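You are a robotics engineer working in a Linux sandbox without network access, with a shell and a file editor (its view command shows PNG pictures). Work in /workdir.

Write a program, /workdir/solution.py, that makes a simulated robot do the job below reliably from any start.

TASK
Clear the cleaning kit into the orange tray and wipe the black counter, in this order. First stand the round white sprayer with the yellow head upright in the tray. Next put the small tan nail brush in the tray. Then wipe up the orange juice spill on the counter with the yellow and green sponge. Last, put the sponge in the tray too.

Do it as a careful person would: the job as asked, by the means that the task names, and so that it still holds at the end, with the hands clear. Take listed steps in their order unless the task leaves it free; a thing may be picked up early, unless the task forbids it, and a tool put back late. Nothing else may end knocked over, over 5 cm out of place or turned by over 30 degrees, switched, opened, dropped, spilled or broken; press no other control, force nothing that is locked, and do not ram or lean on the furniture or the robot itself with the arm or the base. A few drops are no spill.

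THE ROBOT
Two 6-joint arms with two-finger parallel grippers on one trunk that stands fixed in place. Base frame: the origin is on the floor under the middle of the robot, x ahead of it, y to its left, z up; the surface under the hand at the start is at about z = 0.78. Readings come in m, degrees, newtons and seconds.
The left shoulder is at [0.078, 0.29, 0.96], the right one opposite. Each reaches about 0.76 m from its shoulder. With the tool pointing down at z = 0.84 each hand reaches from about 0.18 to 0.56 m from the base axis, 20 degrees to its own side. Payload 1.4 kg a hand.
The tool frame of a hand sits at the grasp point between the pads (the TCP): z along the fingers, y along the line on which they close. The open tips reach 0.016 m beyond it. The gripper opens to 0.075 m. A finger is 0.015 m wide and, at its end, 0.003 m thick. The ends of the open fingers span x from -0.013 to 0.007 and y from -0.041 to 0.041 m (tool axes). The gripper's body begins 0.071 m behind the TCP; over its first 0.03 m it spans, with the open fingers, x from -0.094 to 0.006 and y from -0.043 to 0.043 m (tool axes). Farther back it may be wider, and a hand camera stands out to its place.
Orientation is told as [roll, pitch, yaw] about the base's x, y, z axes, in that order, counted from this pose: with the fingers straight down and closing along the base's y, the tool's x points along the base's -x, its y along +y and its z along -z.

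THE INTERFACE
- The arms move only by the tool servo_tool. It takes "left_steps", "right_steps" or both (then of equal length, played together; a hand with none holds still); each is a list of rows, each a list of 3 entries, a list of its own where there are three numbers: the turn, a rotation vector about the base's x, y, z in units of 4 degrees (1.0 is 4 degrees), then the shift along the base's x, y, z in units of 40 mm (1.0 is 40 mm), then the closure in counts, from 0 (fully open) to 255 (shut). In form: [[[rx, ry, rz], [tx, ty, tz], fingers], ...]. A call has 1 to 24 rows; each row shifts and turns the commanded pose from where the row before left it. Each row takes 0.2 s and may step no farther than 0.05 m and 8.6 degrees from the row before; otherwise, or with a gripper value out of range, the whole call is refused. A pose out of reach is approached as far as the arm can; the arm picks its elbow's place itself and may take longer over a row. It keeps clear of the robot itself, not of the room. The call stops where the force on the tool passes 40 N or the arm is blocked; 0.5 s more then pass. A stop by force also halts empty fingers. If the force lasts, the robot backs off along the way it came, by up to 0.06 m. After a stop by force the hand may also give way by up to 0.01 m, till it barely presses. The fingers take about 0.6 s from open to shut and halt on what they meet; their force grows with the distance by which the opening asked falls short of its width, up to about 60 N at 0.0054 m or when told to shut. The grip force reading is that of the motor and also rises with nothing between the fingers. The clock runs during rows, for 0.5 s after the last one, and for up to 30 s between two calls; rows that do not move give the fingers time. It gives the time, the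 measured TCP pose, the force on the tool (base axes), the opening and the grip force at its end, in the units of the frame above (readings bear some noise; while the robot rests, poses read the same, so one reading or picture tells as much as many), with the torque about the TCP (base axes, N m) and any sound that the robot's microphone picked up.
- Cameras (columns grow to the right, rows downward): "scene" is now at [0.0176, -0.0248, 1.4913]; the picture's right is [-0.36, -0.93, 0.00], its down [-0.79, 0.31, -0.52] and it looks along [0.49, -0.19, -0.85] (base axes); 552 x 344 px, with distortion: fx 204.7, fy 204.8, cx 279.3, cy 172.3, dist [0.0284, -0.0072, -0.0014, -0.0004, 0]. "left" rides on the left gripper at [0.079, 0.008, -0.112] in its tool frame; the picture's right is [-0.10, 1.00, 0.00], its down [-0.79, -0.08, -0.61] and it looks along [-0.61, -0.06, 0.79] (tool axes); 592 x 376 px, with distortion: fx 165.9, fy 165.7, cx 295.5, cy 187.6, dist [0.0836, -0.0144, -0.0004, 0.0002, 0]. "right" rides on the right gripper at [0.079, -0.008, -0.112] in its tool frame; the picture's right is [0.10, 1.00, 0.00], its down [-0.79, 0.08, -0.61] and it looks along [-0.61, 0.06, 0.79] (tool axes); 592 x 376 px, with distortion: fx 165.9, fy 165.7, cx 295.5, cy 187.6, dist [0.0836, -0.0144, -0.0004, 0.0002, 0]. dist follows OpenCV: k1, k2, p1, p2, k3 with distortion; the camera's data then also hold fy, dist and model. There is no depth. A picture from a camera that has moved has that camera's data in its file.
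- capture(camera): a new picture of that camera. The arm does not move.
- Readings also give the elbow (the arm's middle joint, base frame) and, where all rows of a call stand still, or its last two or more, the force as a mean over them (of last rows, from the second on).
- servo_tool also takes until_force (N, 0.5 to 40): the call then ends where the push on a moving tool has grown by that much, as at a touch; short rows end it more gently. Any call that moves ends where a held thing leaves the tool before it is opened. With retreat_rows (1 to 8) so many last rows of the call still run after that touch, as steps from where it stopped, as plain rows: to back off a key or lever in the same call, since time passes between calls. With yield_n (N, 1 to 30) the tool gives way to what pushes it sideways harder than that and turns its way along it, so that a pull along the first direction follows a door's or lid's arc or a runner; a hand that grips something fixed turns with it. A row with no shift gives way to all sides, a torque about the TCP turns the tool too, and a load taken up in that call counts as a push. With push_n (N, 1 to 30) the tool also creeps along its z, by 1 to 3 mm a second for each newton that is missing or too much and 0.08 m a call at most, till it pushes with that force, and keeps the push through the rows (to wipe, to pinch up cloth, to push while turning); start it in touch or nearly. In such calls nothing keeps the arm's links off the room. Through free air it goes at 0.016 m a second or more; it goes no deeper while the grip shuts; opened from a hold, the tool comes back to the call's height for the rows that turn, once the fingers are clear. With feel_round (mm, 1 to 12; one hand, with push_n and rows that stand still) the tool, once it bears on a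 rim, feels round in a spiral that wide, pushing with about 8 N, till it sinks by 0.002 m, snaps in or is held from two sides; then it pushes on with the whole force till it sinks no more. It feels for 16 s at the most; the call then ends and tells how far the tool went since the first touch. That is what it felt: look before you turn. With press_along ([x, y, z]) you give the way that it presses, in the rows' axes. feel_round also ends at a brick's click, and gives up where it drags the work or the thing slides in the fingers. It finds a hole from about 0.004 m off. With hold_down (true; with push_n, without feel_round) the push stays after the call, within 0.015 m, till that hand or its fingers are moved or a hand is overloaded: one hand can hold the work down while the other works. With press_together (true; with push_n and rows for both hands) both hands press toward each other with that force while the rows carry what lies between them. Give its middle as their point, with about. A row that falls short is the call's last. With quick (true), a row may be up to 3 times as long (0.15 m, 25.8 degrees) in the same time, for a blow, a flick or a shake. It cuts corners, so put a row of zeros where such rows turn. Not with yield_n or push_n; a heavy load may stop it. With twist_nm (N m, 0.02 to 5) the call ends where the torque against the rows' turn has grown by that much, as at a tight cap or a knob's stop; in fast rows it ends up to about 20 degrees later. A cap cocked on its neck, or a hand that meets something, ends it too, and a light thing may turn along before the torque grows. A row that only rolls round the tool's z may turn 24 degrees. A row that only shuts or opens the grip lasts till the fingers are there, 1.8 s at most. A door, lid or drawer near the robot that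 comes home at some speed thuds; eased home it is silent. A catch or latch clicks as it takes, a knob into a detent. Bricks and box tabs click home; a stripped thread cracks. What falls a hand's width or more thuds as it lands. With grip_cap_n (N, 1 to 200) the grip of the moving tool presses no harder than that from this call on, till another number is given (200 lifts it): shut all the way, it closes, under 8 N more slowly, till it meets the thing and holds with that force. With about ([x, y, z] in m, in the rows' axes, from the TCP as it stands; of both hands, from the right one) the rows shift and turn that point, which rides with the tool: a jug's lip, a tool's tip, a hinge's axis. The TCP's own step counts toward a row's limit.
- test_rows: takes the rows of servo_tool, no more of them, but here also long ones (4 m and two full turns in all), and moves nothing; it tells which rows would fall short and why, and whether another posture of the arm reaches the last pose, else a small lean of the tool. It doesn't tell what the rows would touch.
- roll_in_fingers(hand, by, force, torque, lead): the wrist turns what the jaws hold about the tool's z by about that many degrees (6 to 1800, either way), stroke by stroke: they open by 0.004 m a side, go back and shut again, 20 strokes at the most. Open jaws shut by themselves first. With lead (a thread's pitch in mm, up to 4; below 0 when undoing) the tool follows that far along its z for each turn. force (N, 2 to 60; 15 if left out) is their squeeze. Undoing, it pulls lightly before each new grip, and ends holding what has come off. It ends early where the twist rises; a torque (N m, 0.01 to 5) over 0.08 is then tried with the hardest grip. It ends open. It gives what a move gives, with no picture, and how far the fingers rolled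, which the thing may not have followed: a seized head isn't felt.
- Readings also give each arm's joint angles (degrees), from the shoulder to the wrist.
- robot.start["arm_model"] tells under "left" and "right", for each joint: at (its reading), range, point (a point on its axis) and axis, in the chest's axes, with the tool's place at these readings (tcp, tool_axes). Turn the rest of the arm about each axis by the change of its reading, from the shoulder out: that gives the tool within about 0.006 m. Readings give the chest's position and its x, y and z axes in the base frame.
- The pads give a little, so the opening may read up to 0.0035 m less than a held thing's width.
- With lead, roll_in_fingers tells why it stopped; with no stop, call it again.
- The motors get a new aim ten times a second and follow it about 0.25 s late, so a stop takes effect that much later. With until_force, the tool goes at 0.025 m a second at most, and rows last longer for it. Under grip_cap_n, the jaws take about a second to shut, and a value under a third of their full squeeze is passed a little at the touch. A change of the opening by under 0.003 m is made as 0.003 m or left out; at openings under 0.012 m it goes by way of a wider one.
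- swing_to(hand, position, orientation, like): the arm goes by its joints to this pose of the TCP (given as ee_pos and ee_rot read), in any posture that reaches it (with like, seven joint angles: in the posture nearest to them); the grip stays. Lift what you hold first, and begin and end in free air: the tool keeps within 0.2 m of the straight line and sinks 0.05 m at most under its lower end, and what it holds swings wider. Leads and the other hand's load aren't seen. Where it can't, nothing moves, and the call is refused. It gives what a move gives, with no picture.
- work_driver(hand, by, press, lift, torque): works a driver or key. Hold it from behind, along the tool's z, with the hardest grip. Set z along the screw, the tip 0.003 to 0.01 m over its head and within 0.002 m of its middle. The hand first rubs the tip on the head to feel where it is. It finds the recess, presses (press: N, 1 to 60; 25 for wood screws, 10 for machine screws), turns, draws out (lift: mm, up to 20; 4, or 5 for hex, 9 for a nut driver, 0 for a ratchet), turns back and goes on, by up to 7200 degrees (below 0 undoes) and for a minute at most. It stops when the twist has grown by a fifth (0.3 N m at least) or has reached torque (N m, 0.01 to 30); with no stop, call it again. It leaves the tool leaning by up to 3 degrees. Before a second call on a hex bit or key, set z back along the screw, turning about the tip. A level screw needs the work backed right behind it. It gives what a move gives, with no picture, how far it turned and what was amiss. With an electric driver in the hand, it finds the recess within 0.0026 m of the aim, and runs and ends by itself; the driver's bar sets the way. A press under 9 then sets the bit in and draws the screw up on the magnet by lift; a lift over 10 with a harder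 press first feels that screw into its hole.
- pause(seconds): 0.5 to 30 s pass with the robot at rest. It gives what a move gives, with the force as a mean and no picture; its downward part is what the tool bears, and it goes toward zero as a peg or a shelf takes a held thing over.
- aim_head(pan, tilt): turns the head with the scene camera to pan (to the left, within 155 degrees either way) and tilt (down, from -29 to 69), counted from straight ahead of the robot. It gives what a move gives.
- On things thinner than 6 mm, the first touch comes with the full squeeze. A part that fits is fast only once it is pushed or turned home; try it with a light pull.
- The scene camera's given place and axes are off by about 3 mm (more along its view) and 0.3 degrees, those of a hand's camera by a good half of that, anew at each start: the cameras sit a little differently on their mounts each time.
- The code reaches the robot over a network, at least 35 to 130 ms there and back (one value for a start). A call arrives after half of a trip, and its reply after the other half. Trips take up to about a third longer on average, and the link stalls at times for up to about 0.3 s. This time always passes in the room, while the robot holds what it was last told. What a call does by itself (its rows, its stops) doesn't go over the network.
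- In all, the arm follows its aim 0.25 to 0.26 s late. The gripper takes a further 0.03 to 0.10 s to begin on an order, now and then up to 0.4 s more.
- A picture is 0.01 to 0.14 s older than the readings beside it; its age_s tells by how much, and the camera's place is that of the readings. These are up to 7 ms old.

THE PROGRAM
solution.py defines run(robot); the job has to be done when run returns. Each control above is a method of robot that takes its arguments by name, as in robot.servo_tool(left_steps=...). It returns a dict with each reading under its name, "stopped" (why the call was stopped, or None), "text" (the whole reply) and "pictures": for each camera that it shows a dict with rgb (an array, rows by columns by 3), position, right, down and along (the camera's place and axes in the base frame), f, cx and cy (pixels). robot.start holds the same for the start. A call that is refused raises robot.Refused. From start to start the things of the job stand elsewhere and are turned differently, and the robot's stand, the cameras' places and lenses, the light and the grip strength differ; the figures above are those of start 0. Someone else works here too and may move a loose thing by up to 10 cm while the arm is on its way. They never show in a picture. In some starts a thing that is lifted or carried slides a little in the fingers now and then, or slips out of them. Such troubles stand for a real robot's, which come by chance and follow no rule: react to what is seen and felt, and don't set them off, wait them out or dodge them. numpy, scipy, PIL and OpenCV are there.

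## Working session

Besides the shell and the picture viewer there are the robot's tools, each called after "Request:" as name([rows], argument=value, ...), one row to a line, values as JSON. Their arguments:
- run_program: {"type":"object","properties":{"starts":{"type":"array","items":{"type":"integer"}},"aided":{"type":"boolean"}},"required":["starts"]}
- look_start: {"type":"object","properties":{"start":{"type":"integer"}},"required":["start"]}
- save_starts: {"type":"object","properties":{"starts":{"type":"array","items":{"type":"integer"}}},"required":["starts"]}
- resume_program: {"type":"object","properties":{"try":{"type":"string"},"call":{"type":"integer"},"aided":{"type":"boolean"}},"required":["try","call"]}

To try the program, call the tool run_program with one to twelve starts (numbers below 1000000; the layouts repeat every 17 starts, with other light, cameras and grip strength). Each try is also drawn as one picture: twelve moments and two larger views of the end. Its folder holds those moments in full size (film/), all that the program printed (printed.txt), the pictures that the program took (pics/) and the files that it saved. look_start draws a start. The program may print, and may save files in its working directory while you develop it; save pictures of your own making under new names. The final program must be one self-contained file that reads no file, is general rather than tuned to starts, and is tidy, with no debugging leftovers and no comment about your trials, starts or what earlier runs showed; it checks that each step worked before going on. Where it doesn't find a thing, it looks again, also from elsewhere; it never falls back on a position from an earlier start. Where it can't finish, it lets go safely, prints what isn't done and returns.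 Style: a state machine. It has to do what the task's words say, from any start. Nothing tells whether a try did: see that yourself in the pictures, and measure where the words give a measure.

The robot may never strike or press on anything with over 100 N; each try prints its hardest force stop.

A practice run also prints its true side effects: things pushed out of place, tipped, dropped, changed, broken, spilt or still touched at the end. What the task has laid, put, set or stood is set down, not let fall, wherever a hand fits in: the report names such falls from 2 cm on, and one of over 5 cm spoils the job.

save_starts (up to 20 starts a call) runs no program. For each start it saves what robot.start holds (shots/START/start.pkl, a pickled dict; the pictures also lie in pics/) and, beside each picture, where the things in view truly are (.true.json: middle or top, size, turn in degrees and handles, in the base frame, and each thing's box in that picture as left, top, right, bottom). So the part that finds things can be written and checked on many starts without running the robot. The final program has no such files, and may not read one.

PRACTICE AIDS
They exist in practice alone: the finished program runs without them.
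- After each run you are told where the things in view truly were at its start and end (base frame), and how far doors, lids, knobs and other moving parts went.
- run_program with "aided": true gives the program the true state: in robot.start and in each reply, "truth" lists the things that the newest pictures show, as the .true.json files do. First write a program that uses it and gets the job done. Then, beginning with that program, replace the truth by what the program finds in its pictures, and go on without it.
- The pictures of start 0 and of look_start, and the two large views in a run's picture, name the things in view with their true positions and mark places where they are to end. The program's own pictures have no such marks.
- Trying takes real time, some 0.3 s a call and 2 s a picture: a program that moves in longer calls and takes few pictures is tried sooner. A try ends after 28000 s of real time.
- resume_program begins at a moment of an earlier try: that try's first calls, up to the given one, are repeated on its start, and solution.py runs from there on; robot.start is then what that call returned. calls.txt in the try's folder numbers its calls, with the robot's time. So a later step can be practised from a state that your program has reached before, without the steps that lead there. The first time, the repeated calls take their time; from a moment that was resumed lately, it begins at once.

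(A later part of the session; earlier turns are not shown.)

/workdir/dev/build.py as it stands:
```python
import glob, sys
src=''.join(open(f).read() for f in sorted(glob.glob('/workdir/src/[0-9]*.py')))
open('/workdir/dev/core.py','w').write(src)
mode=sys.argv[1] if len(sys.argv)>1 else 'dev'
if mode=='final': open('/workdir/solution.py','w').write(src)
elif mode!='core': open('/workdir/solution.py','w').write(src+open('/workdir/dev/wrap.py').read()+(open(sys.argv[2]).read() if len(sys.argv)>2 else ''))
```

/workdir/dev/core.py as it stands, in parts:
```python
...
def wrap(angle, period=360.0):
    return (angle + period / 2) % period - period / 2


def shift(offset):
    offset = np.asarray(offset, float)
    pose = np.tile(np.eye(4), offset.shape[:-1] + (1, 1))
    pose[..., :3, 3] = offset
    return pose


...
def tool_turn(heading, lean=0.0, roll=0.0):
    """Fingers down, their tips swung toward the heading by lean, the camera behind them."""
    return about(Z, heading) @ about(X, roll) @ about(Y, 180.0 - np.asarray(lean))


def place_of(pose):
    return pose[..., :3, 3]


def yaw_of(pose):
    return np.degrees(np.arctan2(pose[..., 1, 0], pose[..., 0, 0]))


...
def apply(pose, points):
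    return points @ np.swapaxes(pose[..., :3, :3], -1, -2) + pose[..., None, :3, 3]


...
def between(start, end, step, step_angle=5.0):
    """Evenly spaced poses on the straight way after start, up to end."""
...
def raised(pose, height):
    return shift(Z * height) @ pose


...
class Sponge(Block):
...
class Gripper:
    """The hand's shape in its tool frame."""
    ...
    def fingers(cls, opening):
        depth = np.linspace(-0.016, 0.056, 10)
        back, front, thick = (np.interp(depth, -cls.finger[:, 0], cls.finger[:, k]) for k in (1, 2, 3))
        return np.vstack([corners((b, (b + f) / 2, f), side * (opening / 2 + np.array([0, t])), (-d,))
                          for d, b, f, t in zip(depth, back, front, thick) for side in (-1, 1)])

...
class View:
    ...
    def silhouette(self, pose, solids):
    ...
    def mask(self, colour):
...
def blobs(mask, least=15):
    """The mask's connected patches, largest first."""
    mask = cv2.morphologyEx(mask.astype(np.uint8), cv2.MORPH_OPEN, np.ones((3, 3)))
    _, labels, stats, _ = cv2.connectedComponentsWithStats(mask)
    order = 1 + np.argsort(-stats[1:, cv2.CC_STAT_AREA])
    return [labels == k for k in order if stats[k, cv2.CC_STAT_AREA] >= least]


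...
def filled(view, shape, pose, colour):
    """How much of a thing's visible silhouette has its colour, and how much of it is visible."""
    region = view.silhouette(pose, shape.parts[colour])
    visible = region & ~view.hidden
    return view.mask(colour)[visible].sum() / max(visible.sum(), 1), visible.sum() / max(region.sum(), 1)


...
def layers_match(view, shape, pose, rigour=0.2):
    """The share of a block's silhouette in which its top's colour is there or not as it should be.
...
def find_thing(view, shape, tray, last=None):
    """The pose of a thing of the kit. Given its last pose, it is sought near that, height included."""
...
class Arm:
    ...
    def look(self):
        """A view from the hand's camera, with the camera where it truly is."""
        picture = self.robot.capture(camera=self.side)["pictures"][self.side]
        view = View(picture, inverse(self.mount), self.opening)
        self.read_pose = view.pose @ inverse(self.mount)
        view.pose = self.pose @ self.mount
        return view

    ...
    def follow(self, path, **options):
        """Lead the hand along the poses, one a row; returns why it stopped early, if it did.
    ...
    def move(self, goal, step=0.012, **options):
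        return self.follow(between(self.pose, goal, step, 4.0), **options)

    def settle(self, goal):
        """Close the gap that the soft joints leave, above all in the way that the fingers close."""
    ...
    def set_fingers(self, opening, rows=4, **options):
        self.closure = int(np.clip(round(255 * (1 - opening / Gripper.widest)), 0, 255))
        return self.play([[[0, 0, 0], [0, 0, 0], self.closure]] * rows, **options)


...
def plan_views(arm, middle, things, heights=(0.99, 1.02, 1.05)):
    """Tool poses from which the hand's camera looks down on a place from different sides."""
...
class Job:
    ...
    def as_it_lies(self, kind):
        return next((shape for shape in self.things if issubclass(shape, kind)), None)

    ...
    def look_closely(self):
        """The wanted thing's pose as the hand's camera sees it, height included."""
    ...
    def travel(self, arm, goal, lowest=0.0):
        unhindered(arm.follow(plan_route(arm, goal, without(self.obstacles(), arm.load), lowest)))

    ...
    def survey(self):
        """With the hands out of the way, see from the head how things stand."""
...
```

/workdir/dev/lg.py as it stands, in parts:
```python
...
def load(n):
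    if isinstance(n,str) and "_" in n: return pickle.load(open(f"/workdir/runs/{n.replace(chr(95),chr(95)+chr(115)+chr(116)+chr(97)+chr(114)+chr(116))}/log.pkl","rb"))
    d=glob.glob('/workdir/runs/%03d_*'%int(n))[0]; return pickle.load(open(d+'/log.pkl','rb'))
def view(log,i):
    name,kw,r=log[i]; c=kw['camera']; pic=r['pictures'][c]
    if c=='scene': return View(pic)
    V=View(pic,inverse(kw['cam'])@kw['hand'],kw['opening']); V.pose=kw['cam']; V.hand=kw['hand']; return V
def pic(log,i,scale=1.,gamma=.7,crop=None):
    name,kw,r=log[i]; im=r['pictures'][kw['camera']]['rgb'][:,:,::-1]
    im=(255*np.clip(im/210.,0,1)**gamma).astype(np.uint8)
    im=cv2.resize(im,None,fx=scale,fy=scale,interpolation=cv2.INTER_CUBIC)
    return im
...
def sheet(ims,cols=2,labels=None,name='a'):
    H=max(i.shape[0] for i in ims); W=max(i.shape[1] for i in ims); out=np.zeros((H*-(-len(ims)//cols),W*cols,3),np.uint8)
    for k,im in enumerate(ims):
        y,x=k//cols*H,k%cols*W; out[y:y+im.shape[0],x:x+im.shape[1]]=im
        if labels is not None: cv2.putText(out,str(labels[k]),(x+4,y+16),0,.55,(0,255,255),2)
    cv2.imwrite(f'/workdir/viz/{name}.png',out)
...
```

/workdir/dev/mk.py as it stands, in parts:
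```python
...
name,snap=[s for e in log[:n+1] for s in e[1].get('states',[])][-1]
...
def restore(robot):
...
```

View /workdir/viz/a.png

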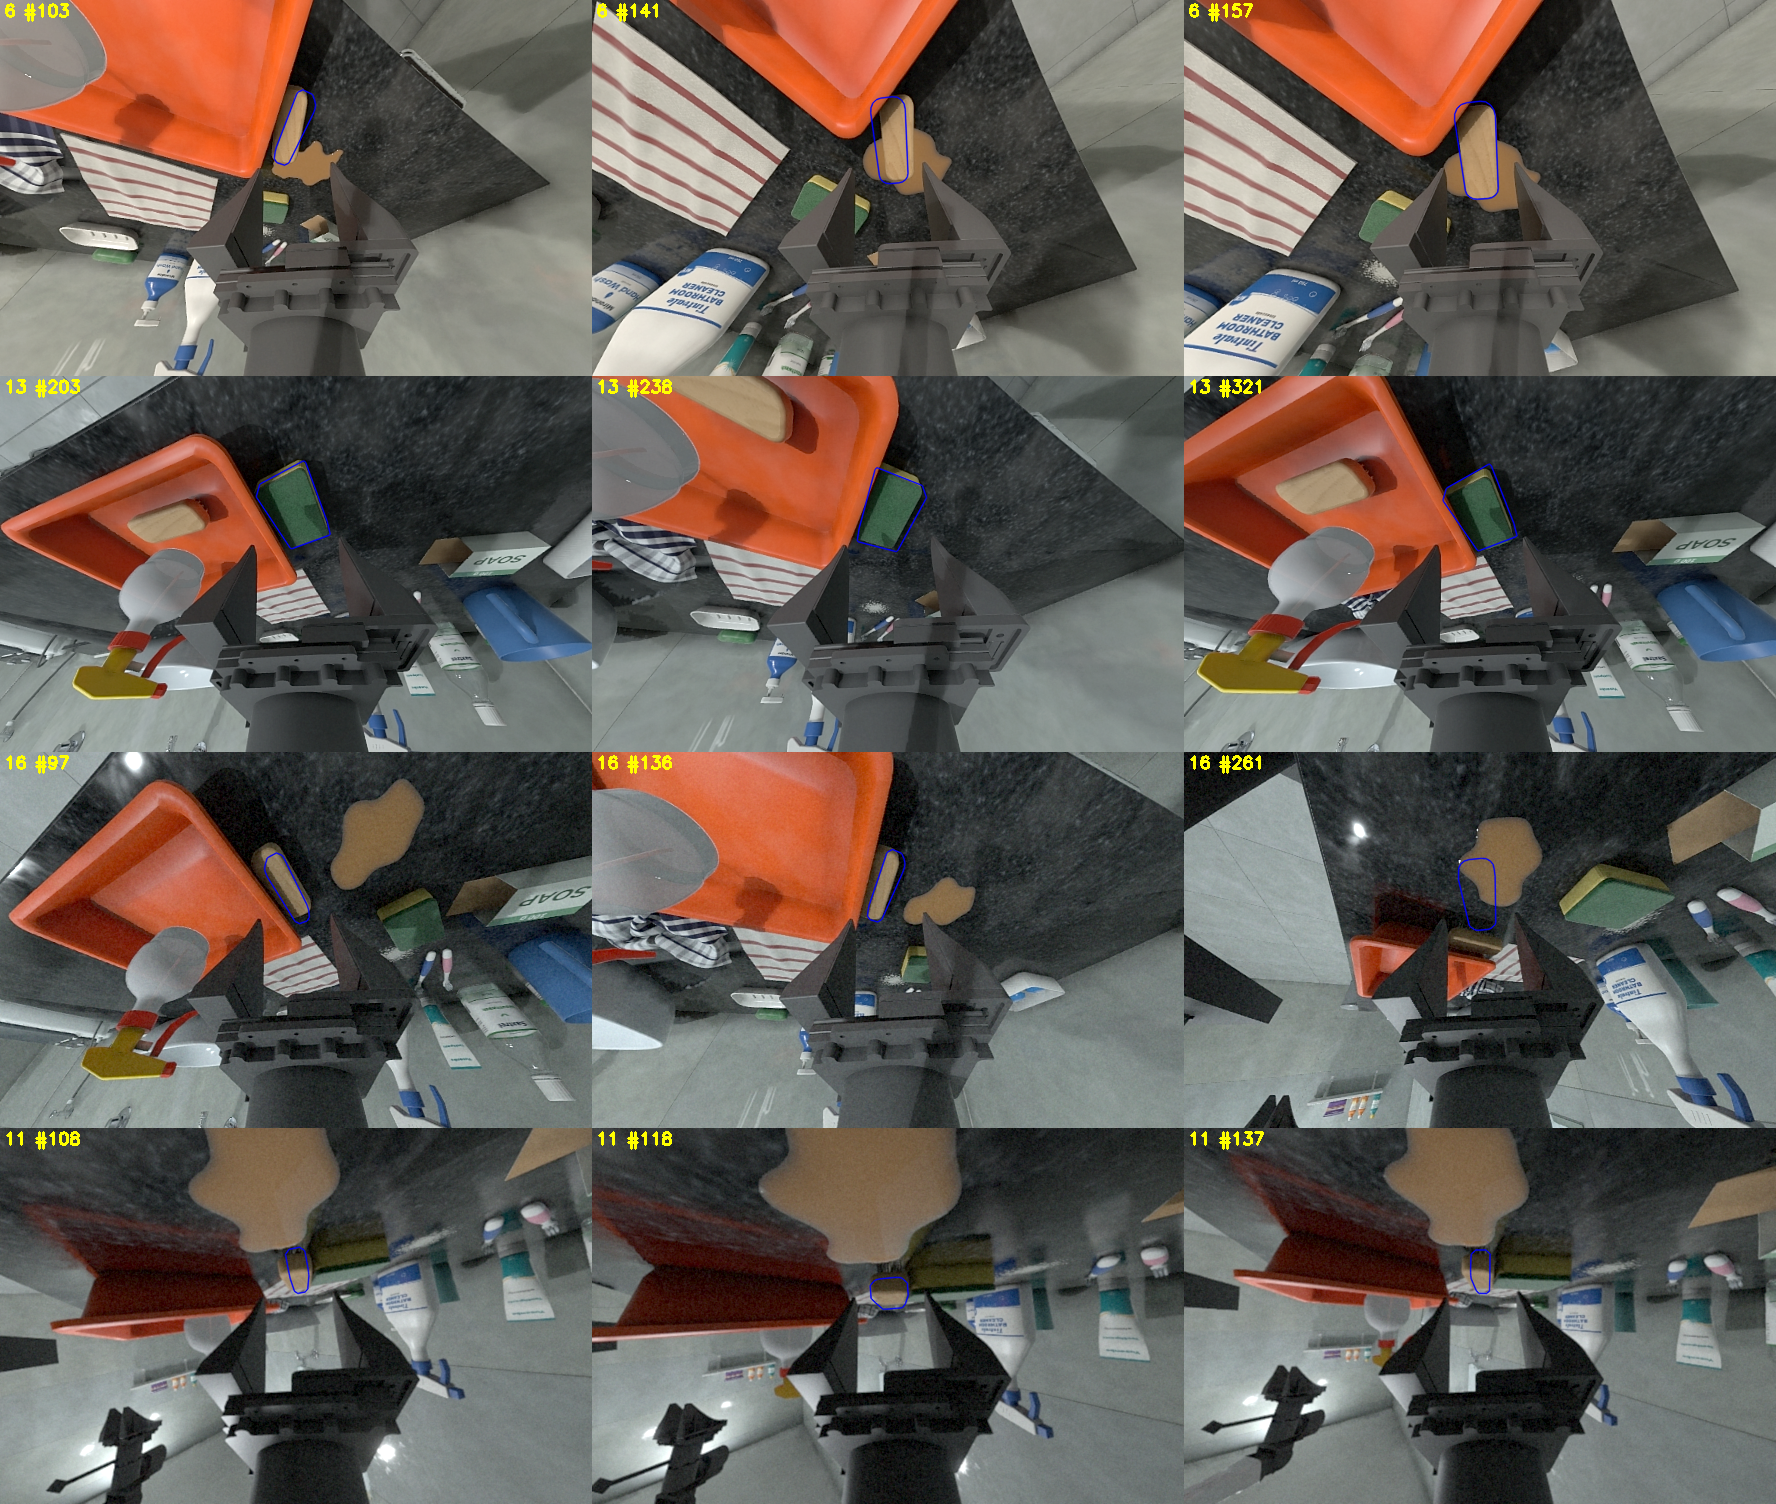

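View /workdir/viz/b.png

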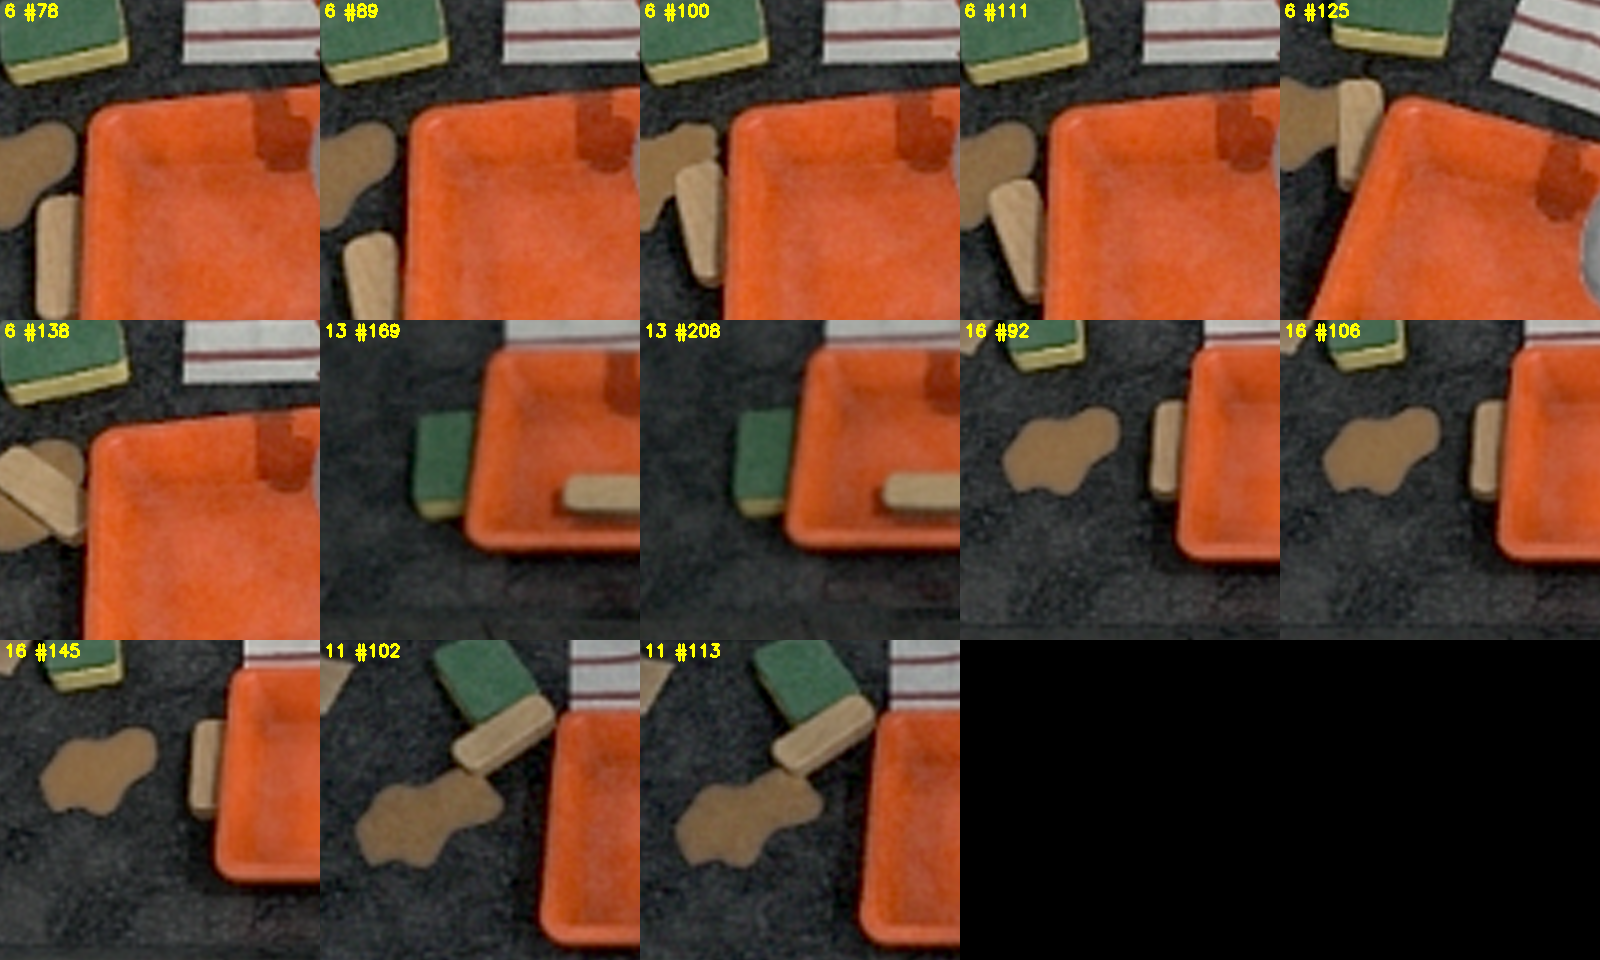

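```bash
cd /workdir; cat > dev/x_drag.py <<'E'

@_wrapped
def run(robot):
    J, state = restore(robot)
    arm = J.arm = J.arms[1]
    def see(kind):
        J.survey(); J.kind = kind; J.shape = J.as_it_lies(kind)
        arm.set_fingers(0.062)
        J.travel(arm, plan_views(arm, place_of(J.things[J.shape]), J.things, (0.9, 0.93))[1])
        try:
            return J.look_closely()
        except Setback:
            return J.things[J.shape]
    for kind, opening, depth, way, lean in ((Brush, 0.0, 0.005, (0, 1), 10), (Brush, 0.0, 0.005, (1, 0), 10), (Brush, 0.016, 0.005, (0, 1), 10), (Brush, 0.016, 0.008, (0, 1), 10),
                                            (Sponge, 0.0, 0.008, (-1, 0), 30), (Sponge, 0.0, 0.012, (0, 1), 30), (Sponge, 0.03, 0.012, (0, -1), 45)):
        pose = see(kind)
        arm.set_fingers(opening)
        top = pose @ shift([0, 0, J.shape.size[2]])
        touch = shift(place_of(top)) @ tool_turn(wrap(yaw_of(pose), 180), lean) @ shift(-0.016 * Z)
        touch = raised(touch, top[2, 3] - apply(touch, Gripper.fingers(opening))[:, 2].min())
        J.travel(arm, raised(touch, 0.03)); arm.settle(raised(touch, 0.008))
        end = shift(0.04 * np.array([*way, 0])) @ touch
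        path = [arm.pose]
        for station in (raised(touch, -depth), raised(end, -depth)):
            path.extend(between(path[-1], station, 0.005))
        stopped = arm.follow(path[1:]); r = robot.log[-1][2]; at = arm.pose
        arm.look()
        arm.move(raised(arm.pose, 0.04), 0.008)
        after = see(kind)
        print(kind.name, opening, depth, way, lean, stopped, "force", r["left_wrist_force"], "hand", (1000 * place_of(at - touch)).round(), "->", J.shape.__name__, (1000 * place_of(after - pose)).round(), round(wrap(yaw_of(after) - yaw_of(pose), 180)))
E
python3 dev/mk.py 039_97000 54 dev/x_drag.py | cut -c1-50; python3 - <<'E'
import sys; sys.path.insert(0,'/workdir/dev')
from lg import *
log=load('042_13')
for k in (203,238,321):
    V=view(log,k); snap=[s[1] for e in log[:k] for s in e[1].get('states',[])][-1]; T=snap['things']
    p=find_thing(V,Sponge,T['Tray'],T['Sponge']); print(k,p is not None and layers_match(V,Sponge,p),[b.sum() for b in blobs(V.mask('sponge'),30)[:4]],V.silhouette(T['Sponge'],Sponge.parts['sponge']).sum(),filled(V,Sponge,T['Sponge'],'sponge'))
    im=pic(log,k); im[V.mask('green')]=(0,255,0); im[V.mask('yellow')]=(0,255,255); cv2.imwrite('/workdir/viz/c%d.png'%k,im)
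sheet([cv2.imread('/workdir/viz/c%d.png'%k) for k in (203,238,321)],3)
E
```

```text
state survey [(0, 'survey'), (4, 'choose'), (4, 'c
203 False [np.int64(3453), np.int64(1766), np.int64(162), np.int64(65)] 3962 (np.float64(0.8306410903584048), np.float64(1.0))
238 False [np.int64(3244), np.int64(463)] 3816 (np.float64(0.7861635220125787), np.float64(1.0))
321 False [np.int64(2819), np.int64(2618), np.int64(250), np.int64(120)] 3858 (np.float64(0.7174701918092276), np.float64(1.0))
```

Request:
resume_program(try="039_start97000", call=54)

```text
start 97000: the program ran to its end; ended at 289 s after 121 calls; force stops 0; side effects: sponge was laid on the spill, not wiped over it; picture: runs/043_start97000/film.png
truly, at the start (base frame, m): water sprayer middle [0.41, -0.27, 0.851], turned -90.0 degrees; tray top [0.42, -0.03, 0.784], turned -90.0 degrees; nail brush middle [0.323, 0.173, 0.797], turned -165.0 degrees; sponge middle [0.597, 0.253, 0.796]; red trigger middle [0.41, -0.231, 0.924], turned to -0.0 degrees (shut 0.0, open 20.0); yellow spray head middle [0.41, -0.254, 0.88], turned -90.0 degrees; orange tray middle [0.42, -0.03, 0.809], turned -90.0 degrees; checked cloth middle [0.628, -0.184, 0.792], its own corners [[0.675, -0.123, 0.781], [0.551, -0.095, 0.781], [0.556, -0.281, 0.781], [0.668, -0.243, 0.781]], 52% lying open; empty soap carton middle [0.606, 0.384, 0.797], turned -104.0 degrees; red-striped cloth middle [0.665, 0.015, 0.781], its own corners [[0.554, 0.104, 0.782], [0.565, -0.089, 0.782], [0.775, -0.07, 0.781], [0.762, 0.12, 0.782]], 97% lying open
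truly, at the end (base frame, m): water sprayer middle [0.452, -0.094, 0.855], turned -151.0 degrees; tray top [0.42, -0.03, 0.784], turned -90.0 degrees; nail brush middle [0.37, 0.148, 0.797], turned -158.0 degrees; sponge middle [0.568, 0.251, 0.796]; empty soap carton middle [0.607, 0.388, 0.797], turned -104.0 degrees; bathroom cleaner trigger middle [0.793, 0.204, 1.005], turned to -0.0 degrees (shut 0.0, open 20.0); bathroom cleaner middle [0.805, 0.17, 0.915], turned -70.0 degrees; toothbrush middle [0.81, 0.29, 0.788], turned -8.0 degrees; red-striped cloth middle [0.665, 0.015, 0.781], its own corners [[0.554, 0.104, 0.782], [0.565, -0.089, 0.782], [0.775, -0.07, 0.781], [0.762, 0.12, 0.782]], 97% lying open; top counter drawer middle [0.504, 0.365, 0.63], slid to 0.0 (shut 0.0, open 0.42); laundry capsule middle [0.591, 0.533, 0.794], turned 4.0 degrees; orange tray middle [0.42, -0.03, 0.809], turned -90.0 degrees; red trigger middle [0.486, -0.075, 0.928], turned to -0.0 degrees (shut 0.0, open 20.0); laundry capsule middle [0.651, 0.534, 0.794], turned -4.0 degrees; blue bath jug middle [0.78, 0.468, 0.84], turned -150.0 degrees; capsule box middle [0.62, 0.555, 0.8], turned -90.0 degrees
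truly, parts that move: red trigger turns from 0 (shut) to 20 (open) degrees: -0 at the start, -0 to -0 on the way, -0 at the end; top counter drawer slides from 0 (shut) to 420 (open) mm: 0 at the start, 0 to 0 on the way, 0 at the end; bathroom cleaner trigger turns from 0 (shut) to 20 (open) degrees: -0 at the start, -0 to -0 on the way, -0 at the end
nail brush 0.0 0.005 (0, 1) 10 None force [5.2, -3.4, -2.1] hand [ 2. 37. -2.] -> Brush [-1.  5.  1.] 1
nail brush 0.0 0.005 (1, 0) 10 None force [-5.2, 1.6, 2.4] hand [32. -2. -2.] -> Brush [17. -0. -0.] 0
nail brush 0.016 0.005 (0, 1) 10 None force [1.7, -3.2, 1.9] hand [ 2. 35. -1.] -> Brush [1. 8. 1.] 0
nail brush 0.016 0.008 (0, 1) 10 None force [2.0, -2.7, 2.5] hand [ 2. 28. -1.] -> Brush [ 1. 10.  1.] 1
sponge 0.0 0.008 (-1, 0) 30 None force [5.0, -0.1, -0.2] hand [-37.   1.  -7.] -> Sponge [-26.  -0.   4.] -2
sponge 0.0 0.012 (0, 1) 30 None force [5.9, -0.6, 0.5] hand [  5.  37. -10.] -> Sponge [ 0. 35. -2.] -1
sponge 0.03 0.012 (0, -1) 45 None force [-3.8, 0.9, 1.7] hand [  5. -35.  -6.] -> Sponge [  0. -37.   0.] 0
```

View /workdir/viz/a.png

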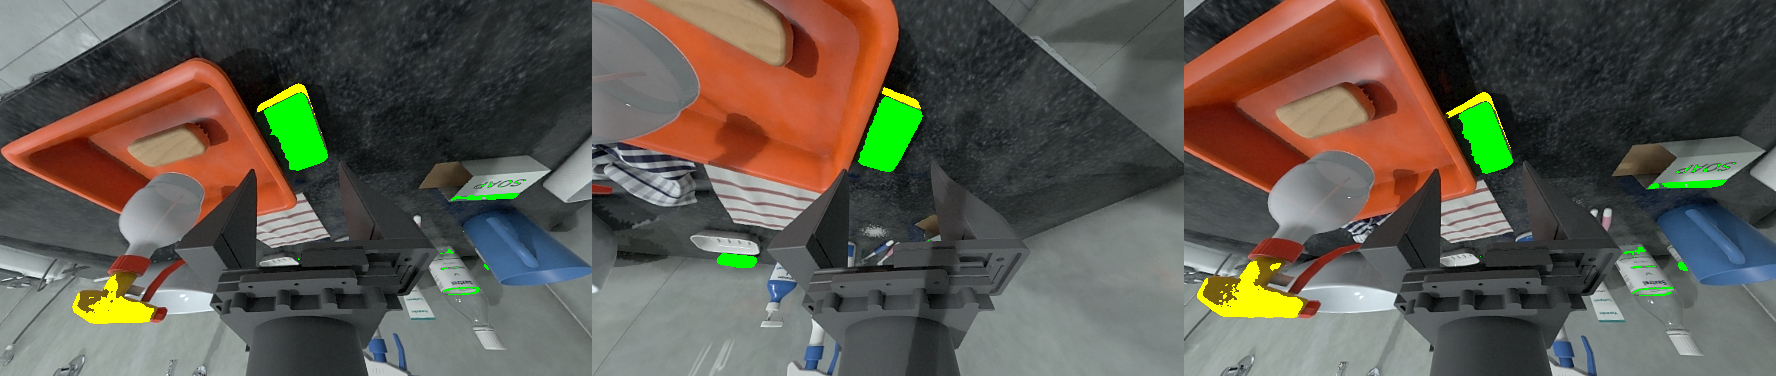

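```bash
cd /workdir; wc -l src/*; cat src/10_geometry.py src/20_shapes.py
```

```text
  163 src/10_geometry.py
  180 src/20_shapes.py
  500 src/30_vision.py
  234 src/40_arm.py
  335 src/50_plans.py
  411 src/60_job.py
 1823 total
"""Clear the cleaning kit into the orange tray and wipe the juice off the counter.

A state machine (class Job) does the four steps in order and looks at the result of each.
Things are found by fitting their outlines in the pictures. The tray also serves as the target
against which the arms' joint readings are calibrated. Lengths are in metres, angles in degrees,
and a pose is a 4 x 4 matrix in the base frame; most functions also take stacks of poses.
"""
import itertools
import re
from collections import Counter

import cv2
import numpy as np
from scipy.ndimage import distance_transform_edt, gaussian_filter1d, map_coordinates
from scipy.spatial.transform import Rotation

COUNTER = 0.78
X, Y, Z = np.eye(3)


class Setback(Exception):
    """A step did not go as planned and has to be tried again."""


# ---------------------------------------------------------------- geometry

def unit(v):
    return v / (np.linalg.norm(v, axis=-1, keepdims=True) + 1e-12)


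def wrap(angle, period=360.0):
    return (angle + period / 2) % period - period / 2


def shift(offset):
    offset = np.asarray(offset, float)
    pose = np.tile(np.eye(4), offset.shape[:-1] + (1, 1))
    pose[..., :3, 3] = offset
    return pose


def turn(rotvec):
    rotvec = np.asarray(rotvec, float)
    pose = np.tile(np.eye(4), rotvec.shape[:-1] + (1, 1))
    matrices = Rotation.from_rotvec(rotvec.reshape(-1, 3), degrees=True).as_matrix()
    pose[..., :3, :3] = matrices.reshape(rotvec.shape[:-1] + (3, 3))
    return pose


def about(axis, angle):
    return turn(np.multiply.outer(angle, axis))


def upright(x, y, z, yaw):
    return shift(np.stack(np.broadcast_arrays(x, y, z), -1)) @ about(Z, yaw)


def tool_turn(heading, lean=0.0, roll=0.0):
    """Fingers down, their tips swung toward the heading by lean, the camera behind them."""
    return about(Z, heading) @ about(X, roll) @ about(Y, 180.0 - np.asarray(lean))


def place_of(pose):
    return pose[..., :3, 3]


def yaw_of(pose):
    return np.degrees(np.arctan2(pose[..., 1, 0], pose[..., 0, 0]))


def inverse(pose):
    return np.linalg.inv(pose)


def apply(pose, points):
    return points @ np.swapaxes(pose[..., :3, :3], -1, -2) + pose[..., None, :3, 3]


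def difference(start, end):
    """The rotation vector and the shift that lead from one pose to another."""
    rotation = Rotation.from_matrix(end[:3, :3] @ start[:3, :3].T)
    return rotation.as_rotvec(degrees=True), place_of(end) - place_of(start)


def displaced(pose, rotvec, offset):
    """The pose turned about its own origin and shifted, both in the base's axes."""
    return shift(place_of(pose) + offset) @ turn(rotvec) @ shift(-place_of(pose)) @ pose


def between(start, end, step, step_angle=5.0):
    """Evenly spaced poses on the straight way after start, up to end."""
    rotvec, offset = difference(start, end)
    count = int(max(1, np.ceil(np.linalg.norm(offset) / step),
                    np.ceil(np.linalg.norm(rotvec) / step_angle)))
    share = np.arange(1, count + 1)[:, None] / count
    return displaced(start, share * rotvec, share * offset)


def raised(pose, height):
    return shift(Z * height) @ pose


def standing(pose, height=COUNTER):
    return upright(pose[0, 3], pose[1, 3], height, yaw_of(pose))


def aligned(pose, like):
    """A block looks the same turned by half a turn: take the turn that is nearer to a known pose."""
    return pose if pose[:3, 0] @ like[:3, 0] >= 0 else pose @ about(Z, 180.0)


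def differ(first, second, length, angle):
    rotvec, offset = difference(first, second)
    return np.linalg.norm(offset) > length or np.linalg.norm(rotvec) > angle


def grid(*ranges):
    """All combinations of the ranges, as one array for each."""
    return np.array(list(itertools.product(*ranges)), float).T


def corners(xs, ys, zs):
    return grid(xs, ys, zs).T


def slab(length, width, radius, *heights):
    """The outline of a rounded rectangle at each of the heights."""
    angle = np.radians(np.add.outer([0, 90, 180, 270], np.linspace(0, 90, 5)))
    x = np.array([[1], [-1], [-1], [1]]) * (length / 2 - radius) + radius * np.cos(angle)
    y = np.array([[1], [1], [-1], [-1]]) * (width / 2 - radius) + radius * np.sin(angle)
    return np.vstack([np.c_[x.ravel(), y.ravel(), np.full(x.size, z)] for z in heights])


def lathe(*profile):
    """Rings round the z axis, each given as (radius, height)."""
    angle = np.linspace(0, 2 * np.pi, 20, endpoint=False)
    return np.vstack([np.c_[r * np.cos(angle), r * np.sin(angle), np.full(20, z)]
                      for r, z in profile])


def box_distance(points, low, high):
    """Signed distance of points from an axis-parallel box."""
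    out = np.array([np.maximum(a - p, p - b) for p, a, b in zip(np.moveaxis(points, -1, 0), low, high)])
    return np.sqrt((np.maximum(out, 0) ** 2).sum(0)) + np.minimum(out.max(0), 0)


def robust_fit(residuals, spread, scales, start=None):
    """Parameters, expected within spread of zero, that bring most residuals (pixels) to zero."""
    spread = np.asarray(spread, float)
    x = np.zeros(len(spread)) if start is None else start / spread
    steps = np.eye(len(x)) * 1e-3
    for scale in scales:
        for _ in range(6):
            r = residuals(x * spread)
            slope = np.stack([(residuals((x + s) * spread) - r) * 1e3 for s in steps], 1)
            weighted = slope.T * (0.5 / (1 + (r / scale) ** 2) ** 2)
            change = np.linalg.solve(weighted @ slope + np.eye(len(x)), -weighted @ r - x)
            x = x + change
            if np.abs(change).max() < 0.003:
                break
    return x * spread, residuals(x * spread)


# ---------------------------------------------------------------- shapes
# A thing's frame lies in the middle of its underside, x along its length (or its nozzle).
# "parts" gives, for each colour, the convex solids that make up its outline. "width" is the opening
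# of the fingers that hold it, "give" how far it may be squashed, and "approach" where the hand
# comes from, in the tool's frame.

class Tray:
    name = "tray"
    floor, rim = 0.004, 0.058
    brim = 0.027   # how far the rim reaches out beyond the floor
    half_floor = np.array([0.112, 0.080])
    parts = {"orange": [
        np.vstack([slab(0.276, 0.213, 0.021, 0.0485, 0.0535), slab(0.265, 0.202, 0.016, rim)]),
        np.vstack([slab(0.222, 0.163, 0.011, 0.0005), slab(0.260, 0.194, 0.011, 0.052)])]}

    @classmethod
    def beside(cls, points):
        """Signed distance from the floor's outline, as seen from above."""
        return box_distance(points[..., :2], -cls.half_floor, cls.half_floor)

    @classmethod
    def distance(cls, points):
        """Signed distance from the walls and the rim."""
        out, height = cls.beside(points), points[..., 2]
        flare = 0.014 * np.clip(height / 0.05, 0, 1)
        wall = np.maximum(np.maximum(flare - out, out - flare - 0.005), height - cls.rim)
        lip = box_distance(np.stack([out, height], -1), [0.014, 0.048], [cls.brim, cls.rim])
        return np.minimum(wall, lip)


def in_tray(pose, tray):
    return bool(Tray.beside(place_of(inverse(tray) @ pose)) < 0)


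class Block:
    """A box-like thing of two "layers", its top first, that is taken across its width."""
    approach, headroom = shift([0, 0, -0.07]), 0.0
    best_lean, tumbled, symmetric = 20, False, True

    @classmethod
    def distance(cls, points):
        return box_distance(points, cls.size * [-0.5, -0.5, 0], cls.size * [0.5, 0.5, 1])

    @classmethod
    def skin(cls):
        return corners(np.linspace(-0.5, 0.5, 7), (-0.5, 0, 0.5), (0, 1)) * cls.size

    @classmethod
    def rolled(cls, angle):
        """The block's pose when it is rolled about its length by the angle and rests on a surface."""
        pose = about(X, angle) @ shift(-Z * cls.size[2] / 2)
        return raised(pose, -apply(pose, np.vstack(list(cls.layers.values())))[:, 2].min())

    @classmethod
    def rolled_layers(cls, angle):
        return {colour: apply(cls.rolled(angle), solid) for colour, solid in cls.layers.items()}


class Brush(Block):
    name = "nail brush"
    size = np.array([0.095, 0.036, 0.034])
    width, grip_opening, give = 0.036, 0.0, 0.0
    approach_opening, release_opening, fingertips_at = 0.062, 0.048, 0.008
    layers = {"tan": np.vstack([slab(0.0946, 0.0356, 0.012, 0.018, 0.0295),
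                                slab(0.0866, 0.0276, 0.008, 0.0135, 0.034)]),
              "white": slab(0.074, 0.024, 0.004, 0.0, 0.0135)}
    parts = {"tan": [layers["tan"]]}


class BrushOnSide(Brush):
    """A block that has tumbled is taken by its upper edge; on its side, its top faces along y."""
    size, layers = Brush.size[[0, 2, 1]], Brush.rolled_layers(-90)
    parts = {"tan": [layers["tan"]]}
    best_lean, tumbled, symmetric, fingertips_at = 0, True, False, 0.02


class BrushOnBack(Brush):
    layers = Brush.rolled_layers(180)
    parts = {"tan": [layers["tan"]]}
    best_lean, tumbled, fingertips_at = 0, True, 0.02


class Sponge(Block):
    name = "sponge"
    size = np.array([0.094, 0.064, 0.032])
    width, grip_opening, give = 0.041, 0.041, 0.006
    approach_opening, release_opening, fingertips_at = 0.075, 0.075, 0.009
    layers = {"green": slab(0.0905, 0.062, 0.003, 0.023, 0.031),
              "yellow": slab(0.0905, 0.062, 0.003, 0.0, 0.023)}
    parts = {"sponge": [slab(0.0905, 0.062, 0.003, 0.002, 0.0295)]}


class SpongeOnSide(Sponge):
    size, layers = Sponge.size[[0, 2, 1]], Sponge.rolled_layers(-90)
    parts = {"sponge": [np.vstack(list(layers.values()))]}
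    width, grip_opening, approach_opening, release_opening = 0.02, 0.02, 0.06, 0.05
    best_lean, tumbled, symmetric, fingertips_at = 0, True, False, 0.042


class SpongeOnBack(Sponge):
    layers = Sponge.rolled_layers(180)
    best_lean, tumbled, fingertips_at = 0, True, 0.016


class BrushTop(Brush):
    """In the tray the sides take on its orange, and only the top keeps its own colour."""
    parts = {"tan": [np.vstack([slab(0.0946, 0.0356, 0.012, 0.027), slab(0.0866, 0.0276, 0.008, 0.034)])]}


class SpongeTop(Sponge):
    parts = {"green": [slab(0.0905, 0.062, 0.003, 0.026, 0.031)]}


TUMBLED = {Brush: (BrushOnSide, BrushOnBack), Sponge: (SpongeOnSide, SpongeOnBack)}


class Sprayer:
    name, tumbled, symmetric = "sprayer", False, False
    width, grip_opening, give = 0.02, 0.0, 0.0
    approach_opening, release_opening = 0.06, 0.05
    approach, headroom = shift([0.04, 0, -0.045]), 0.035
    profile = ((0.036, 0), (0.040, 0.015), (0.044, 0.05), (0.0435, 0.065), (0.040, 0.08),
               (0.032, 0.097), (0.021, 0.109), (0.013, 0.114))
    head = np.array([[x, y, z] for y in (-0.0075, 0.0075) for x, z in (
        (-0.023, 0.163), (-0.022, 0.175), (-0.003, 0.189), (0.047, 0.188), (0.047, 0.174),
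        (0.005, 0.164))])
    parts = {"yellow": [head, lathe((0.0098, 0.143), (0.0098, 0.166))],
             "white": [lathe(*profile), lathe((0.013, 0.11), (0.013, 0.125))]}

    @classmethod
    def distance(cls, points):
        off_axis = np.hypot(points[..., 0], points[..., 1])
        along = points[..., 2] - np.clip(points[..., 2], 0.02, 0.07)
        return np.min([np.hypot(off_axis, along) - 0.045,
                       box_distance(points, [-0.016, -0.016, 0.11], [0.016, 0.016, 0.145]),
                       box_distance(points, [-0.024, -0.01, 0.143], [0.058, 0.01, 0.19]),
                       box_distance(points, [0.025, -0.006, 0.112], [0.066, 0.006, 0.17])], 0)

    @classmethod
    def skin(cls):
        return np.vstack([lathe(*cls.profile[:6]), cls.head, [[0.066, 0, 0.114], [0.058, 0, 0.18]]])


class Gripper:
    """The hand's shape in its tool frame."""
    widest = 0.075
    # Cross-sections of a finger: z, x of its back and front edges, thickness.
    finger = np.array([[0.016, -0.008, 0.007, 0.003], [-0.005, -0.022, 0.008, 0.007],
                       [-0.045, -0.051, 0.011, 0.018], [-0.066, -0.060, 0.010, 0.024]])

    @classmethod
    def solids(cls, opening):
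        """The convex solids that hide part of the hand camera's picture."""
        half = opening / 2
        solids = [corners((-0.094, 0.006), (-0.048, 0.048), (-0.085, -0.06)),
                  corners((-0.075, -0.014), (-0.03, 0.03), (-0.18, -0.07)),
                  corners((-0.094, 0.01), (-half - 0.024, half + 0.024), (-0.07, -0.06))]
        for side in (-1, 1):
            solids.append(np.vstack([corners((back, front), (side * half, side * (half + t)), (z,))
                                     for z, back, front, t in cls.finger]))
        return solids

    @classmethod
    def fingers(cls, opening):
        depth = np.linspace(-0.016, 0.056, 10)
        back, front, thick = (np.interp(depth, -cls.finger[:, 0], cls.finger[:, k]) for k in (1, 2, 3))
        return np.vstack([corners((b, (b + f) / 2, f), side * (opening / 2 + np.array([0, t])), (-d,))
                          for d, b, f, t in zip(depth, back, front, thick) for side in (-1, 1)])

    @classmethod
    def body(cls, opening):
        half = max(0.048, opening / 2 + 0.024)
        return np.vstack([
            corners(np.linspace(-0.094, 0.01, 6), np.linspace(-half, half, 7), (-0.058,)),
            corners((-0.094, -0.044, 0.006), (-0.045, 0, 0.045), (-0.08, -0.10)),
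            corners((-0.074, -0.014), (-0.025, 0.025), (-0.125, -0.15)),
            corners((0.02, 0.045), (-0.012, 0.012), (-0.116,)),
            corners((0.071, 0.086, 0.101), (-0.021, 0.021), (-0.136, -0.107))])
```

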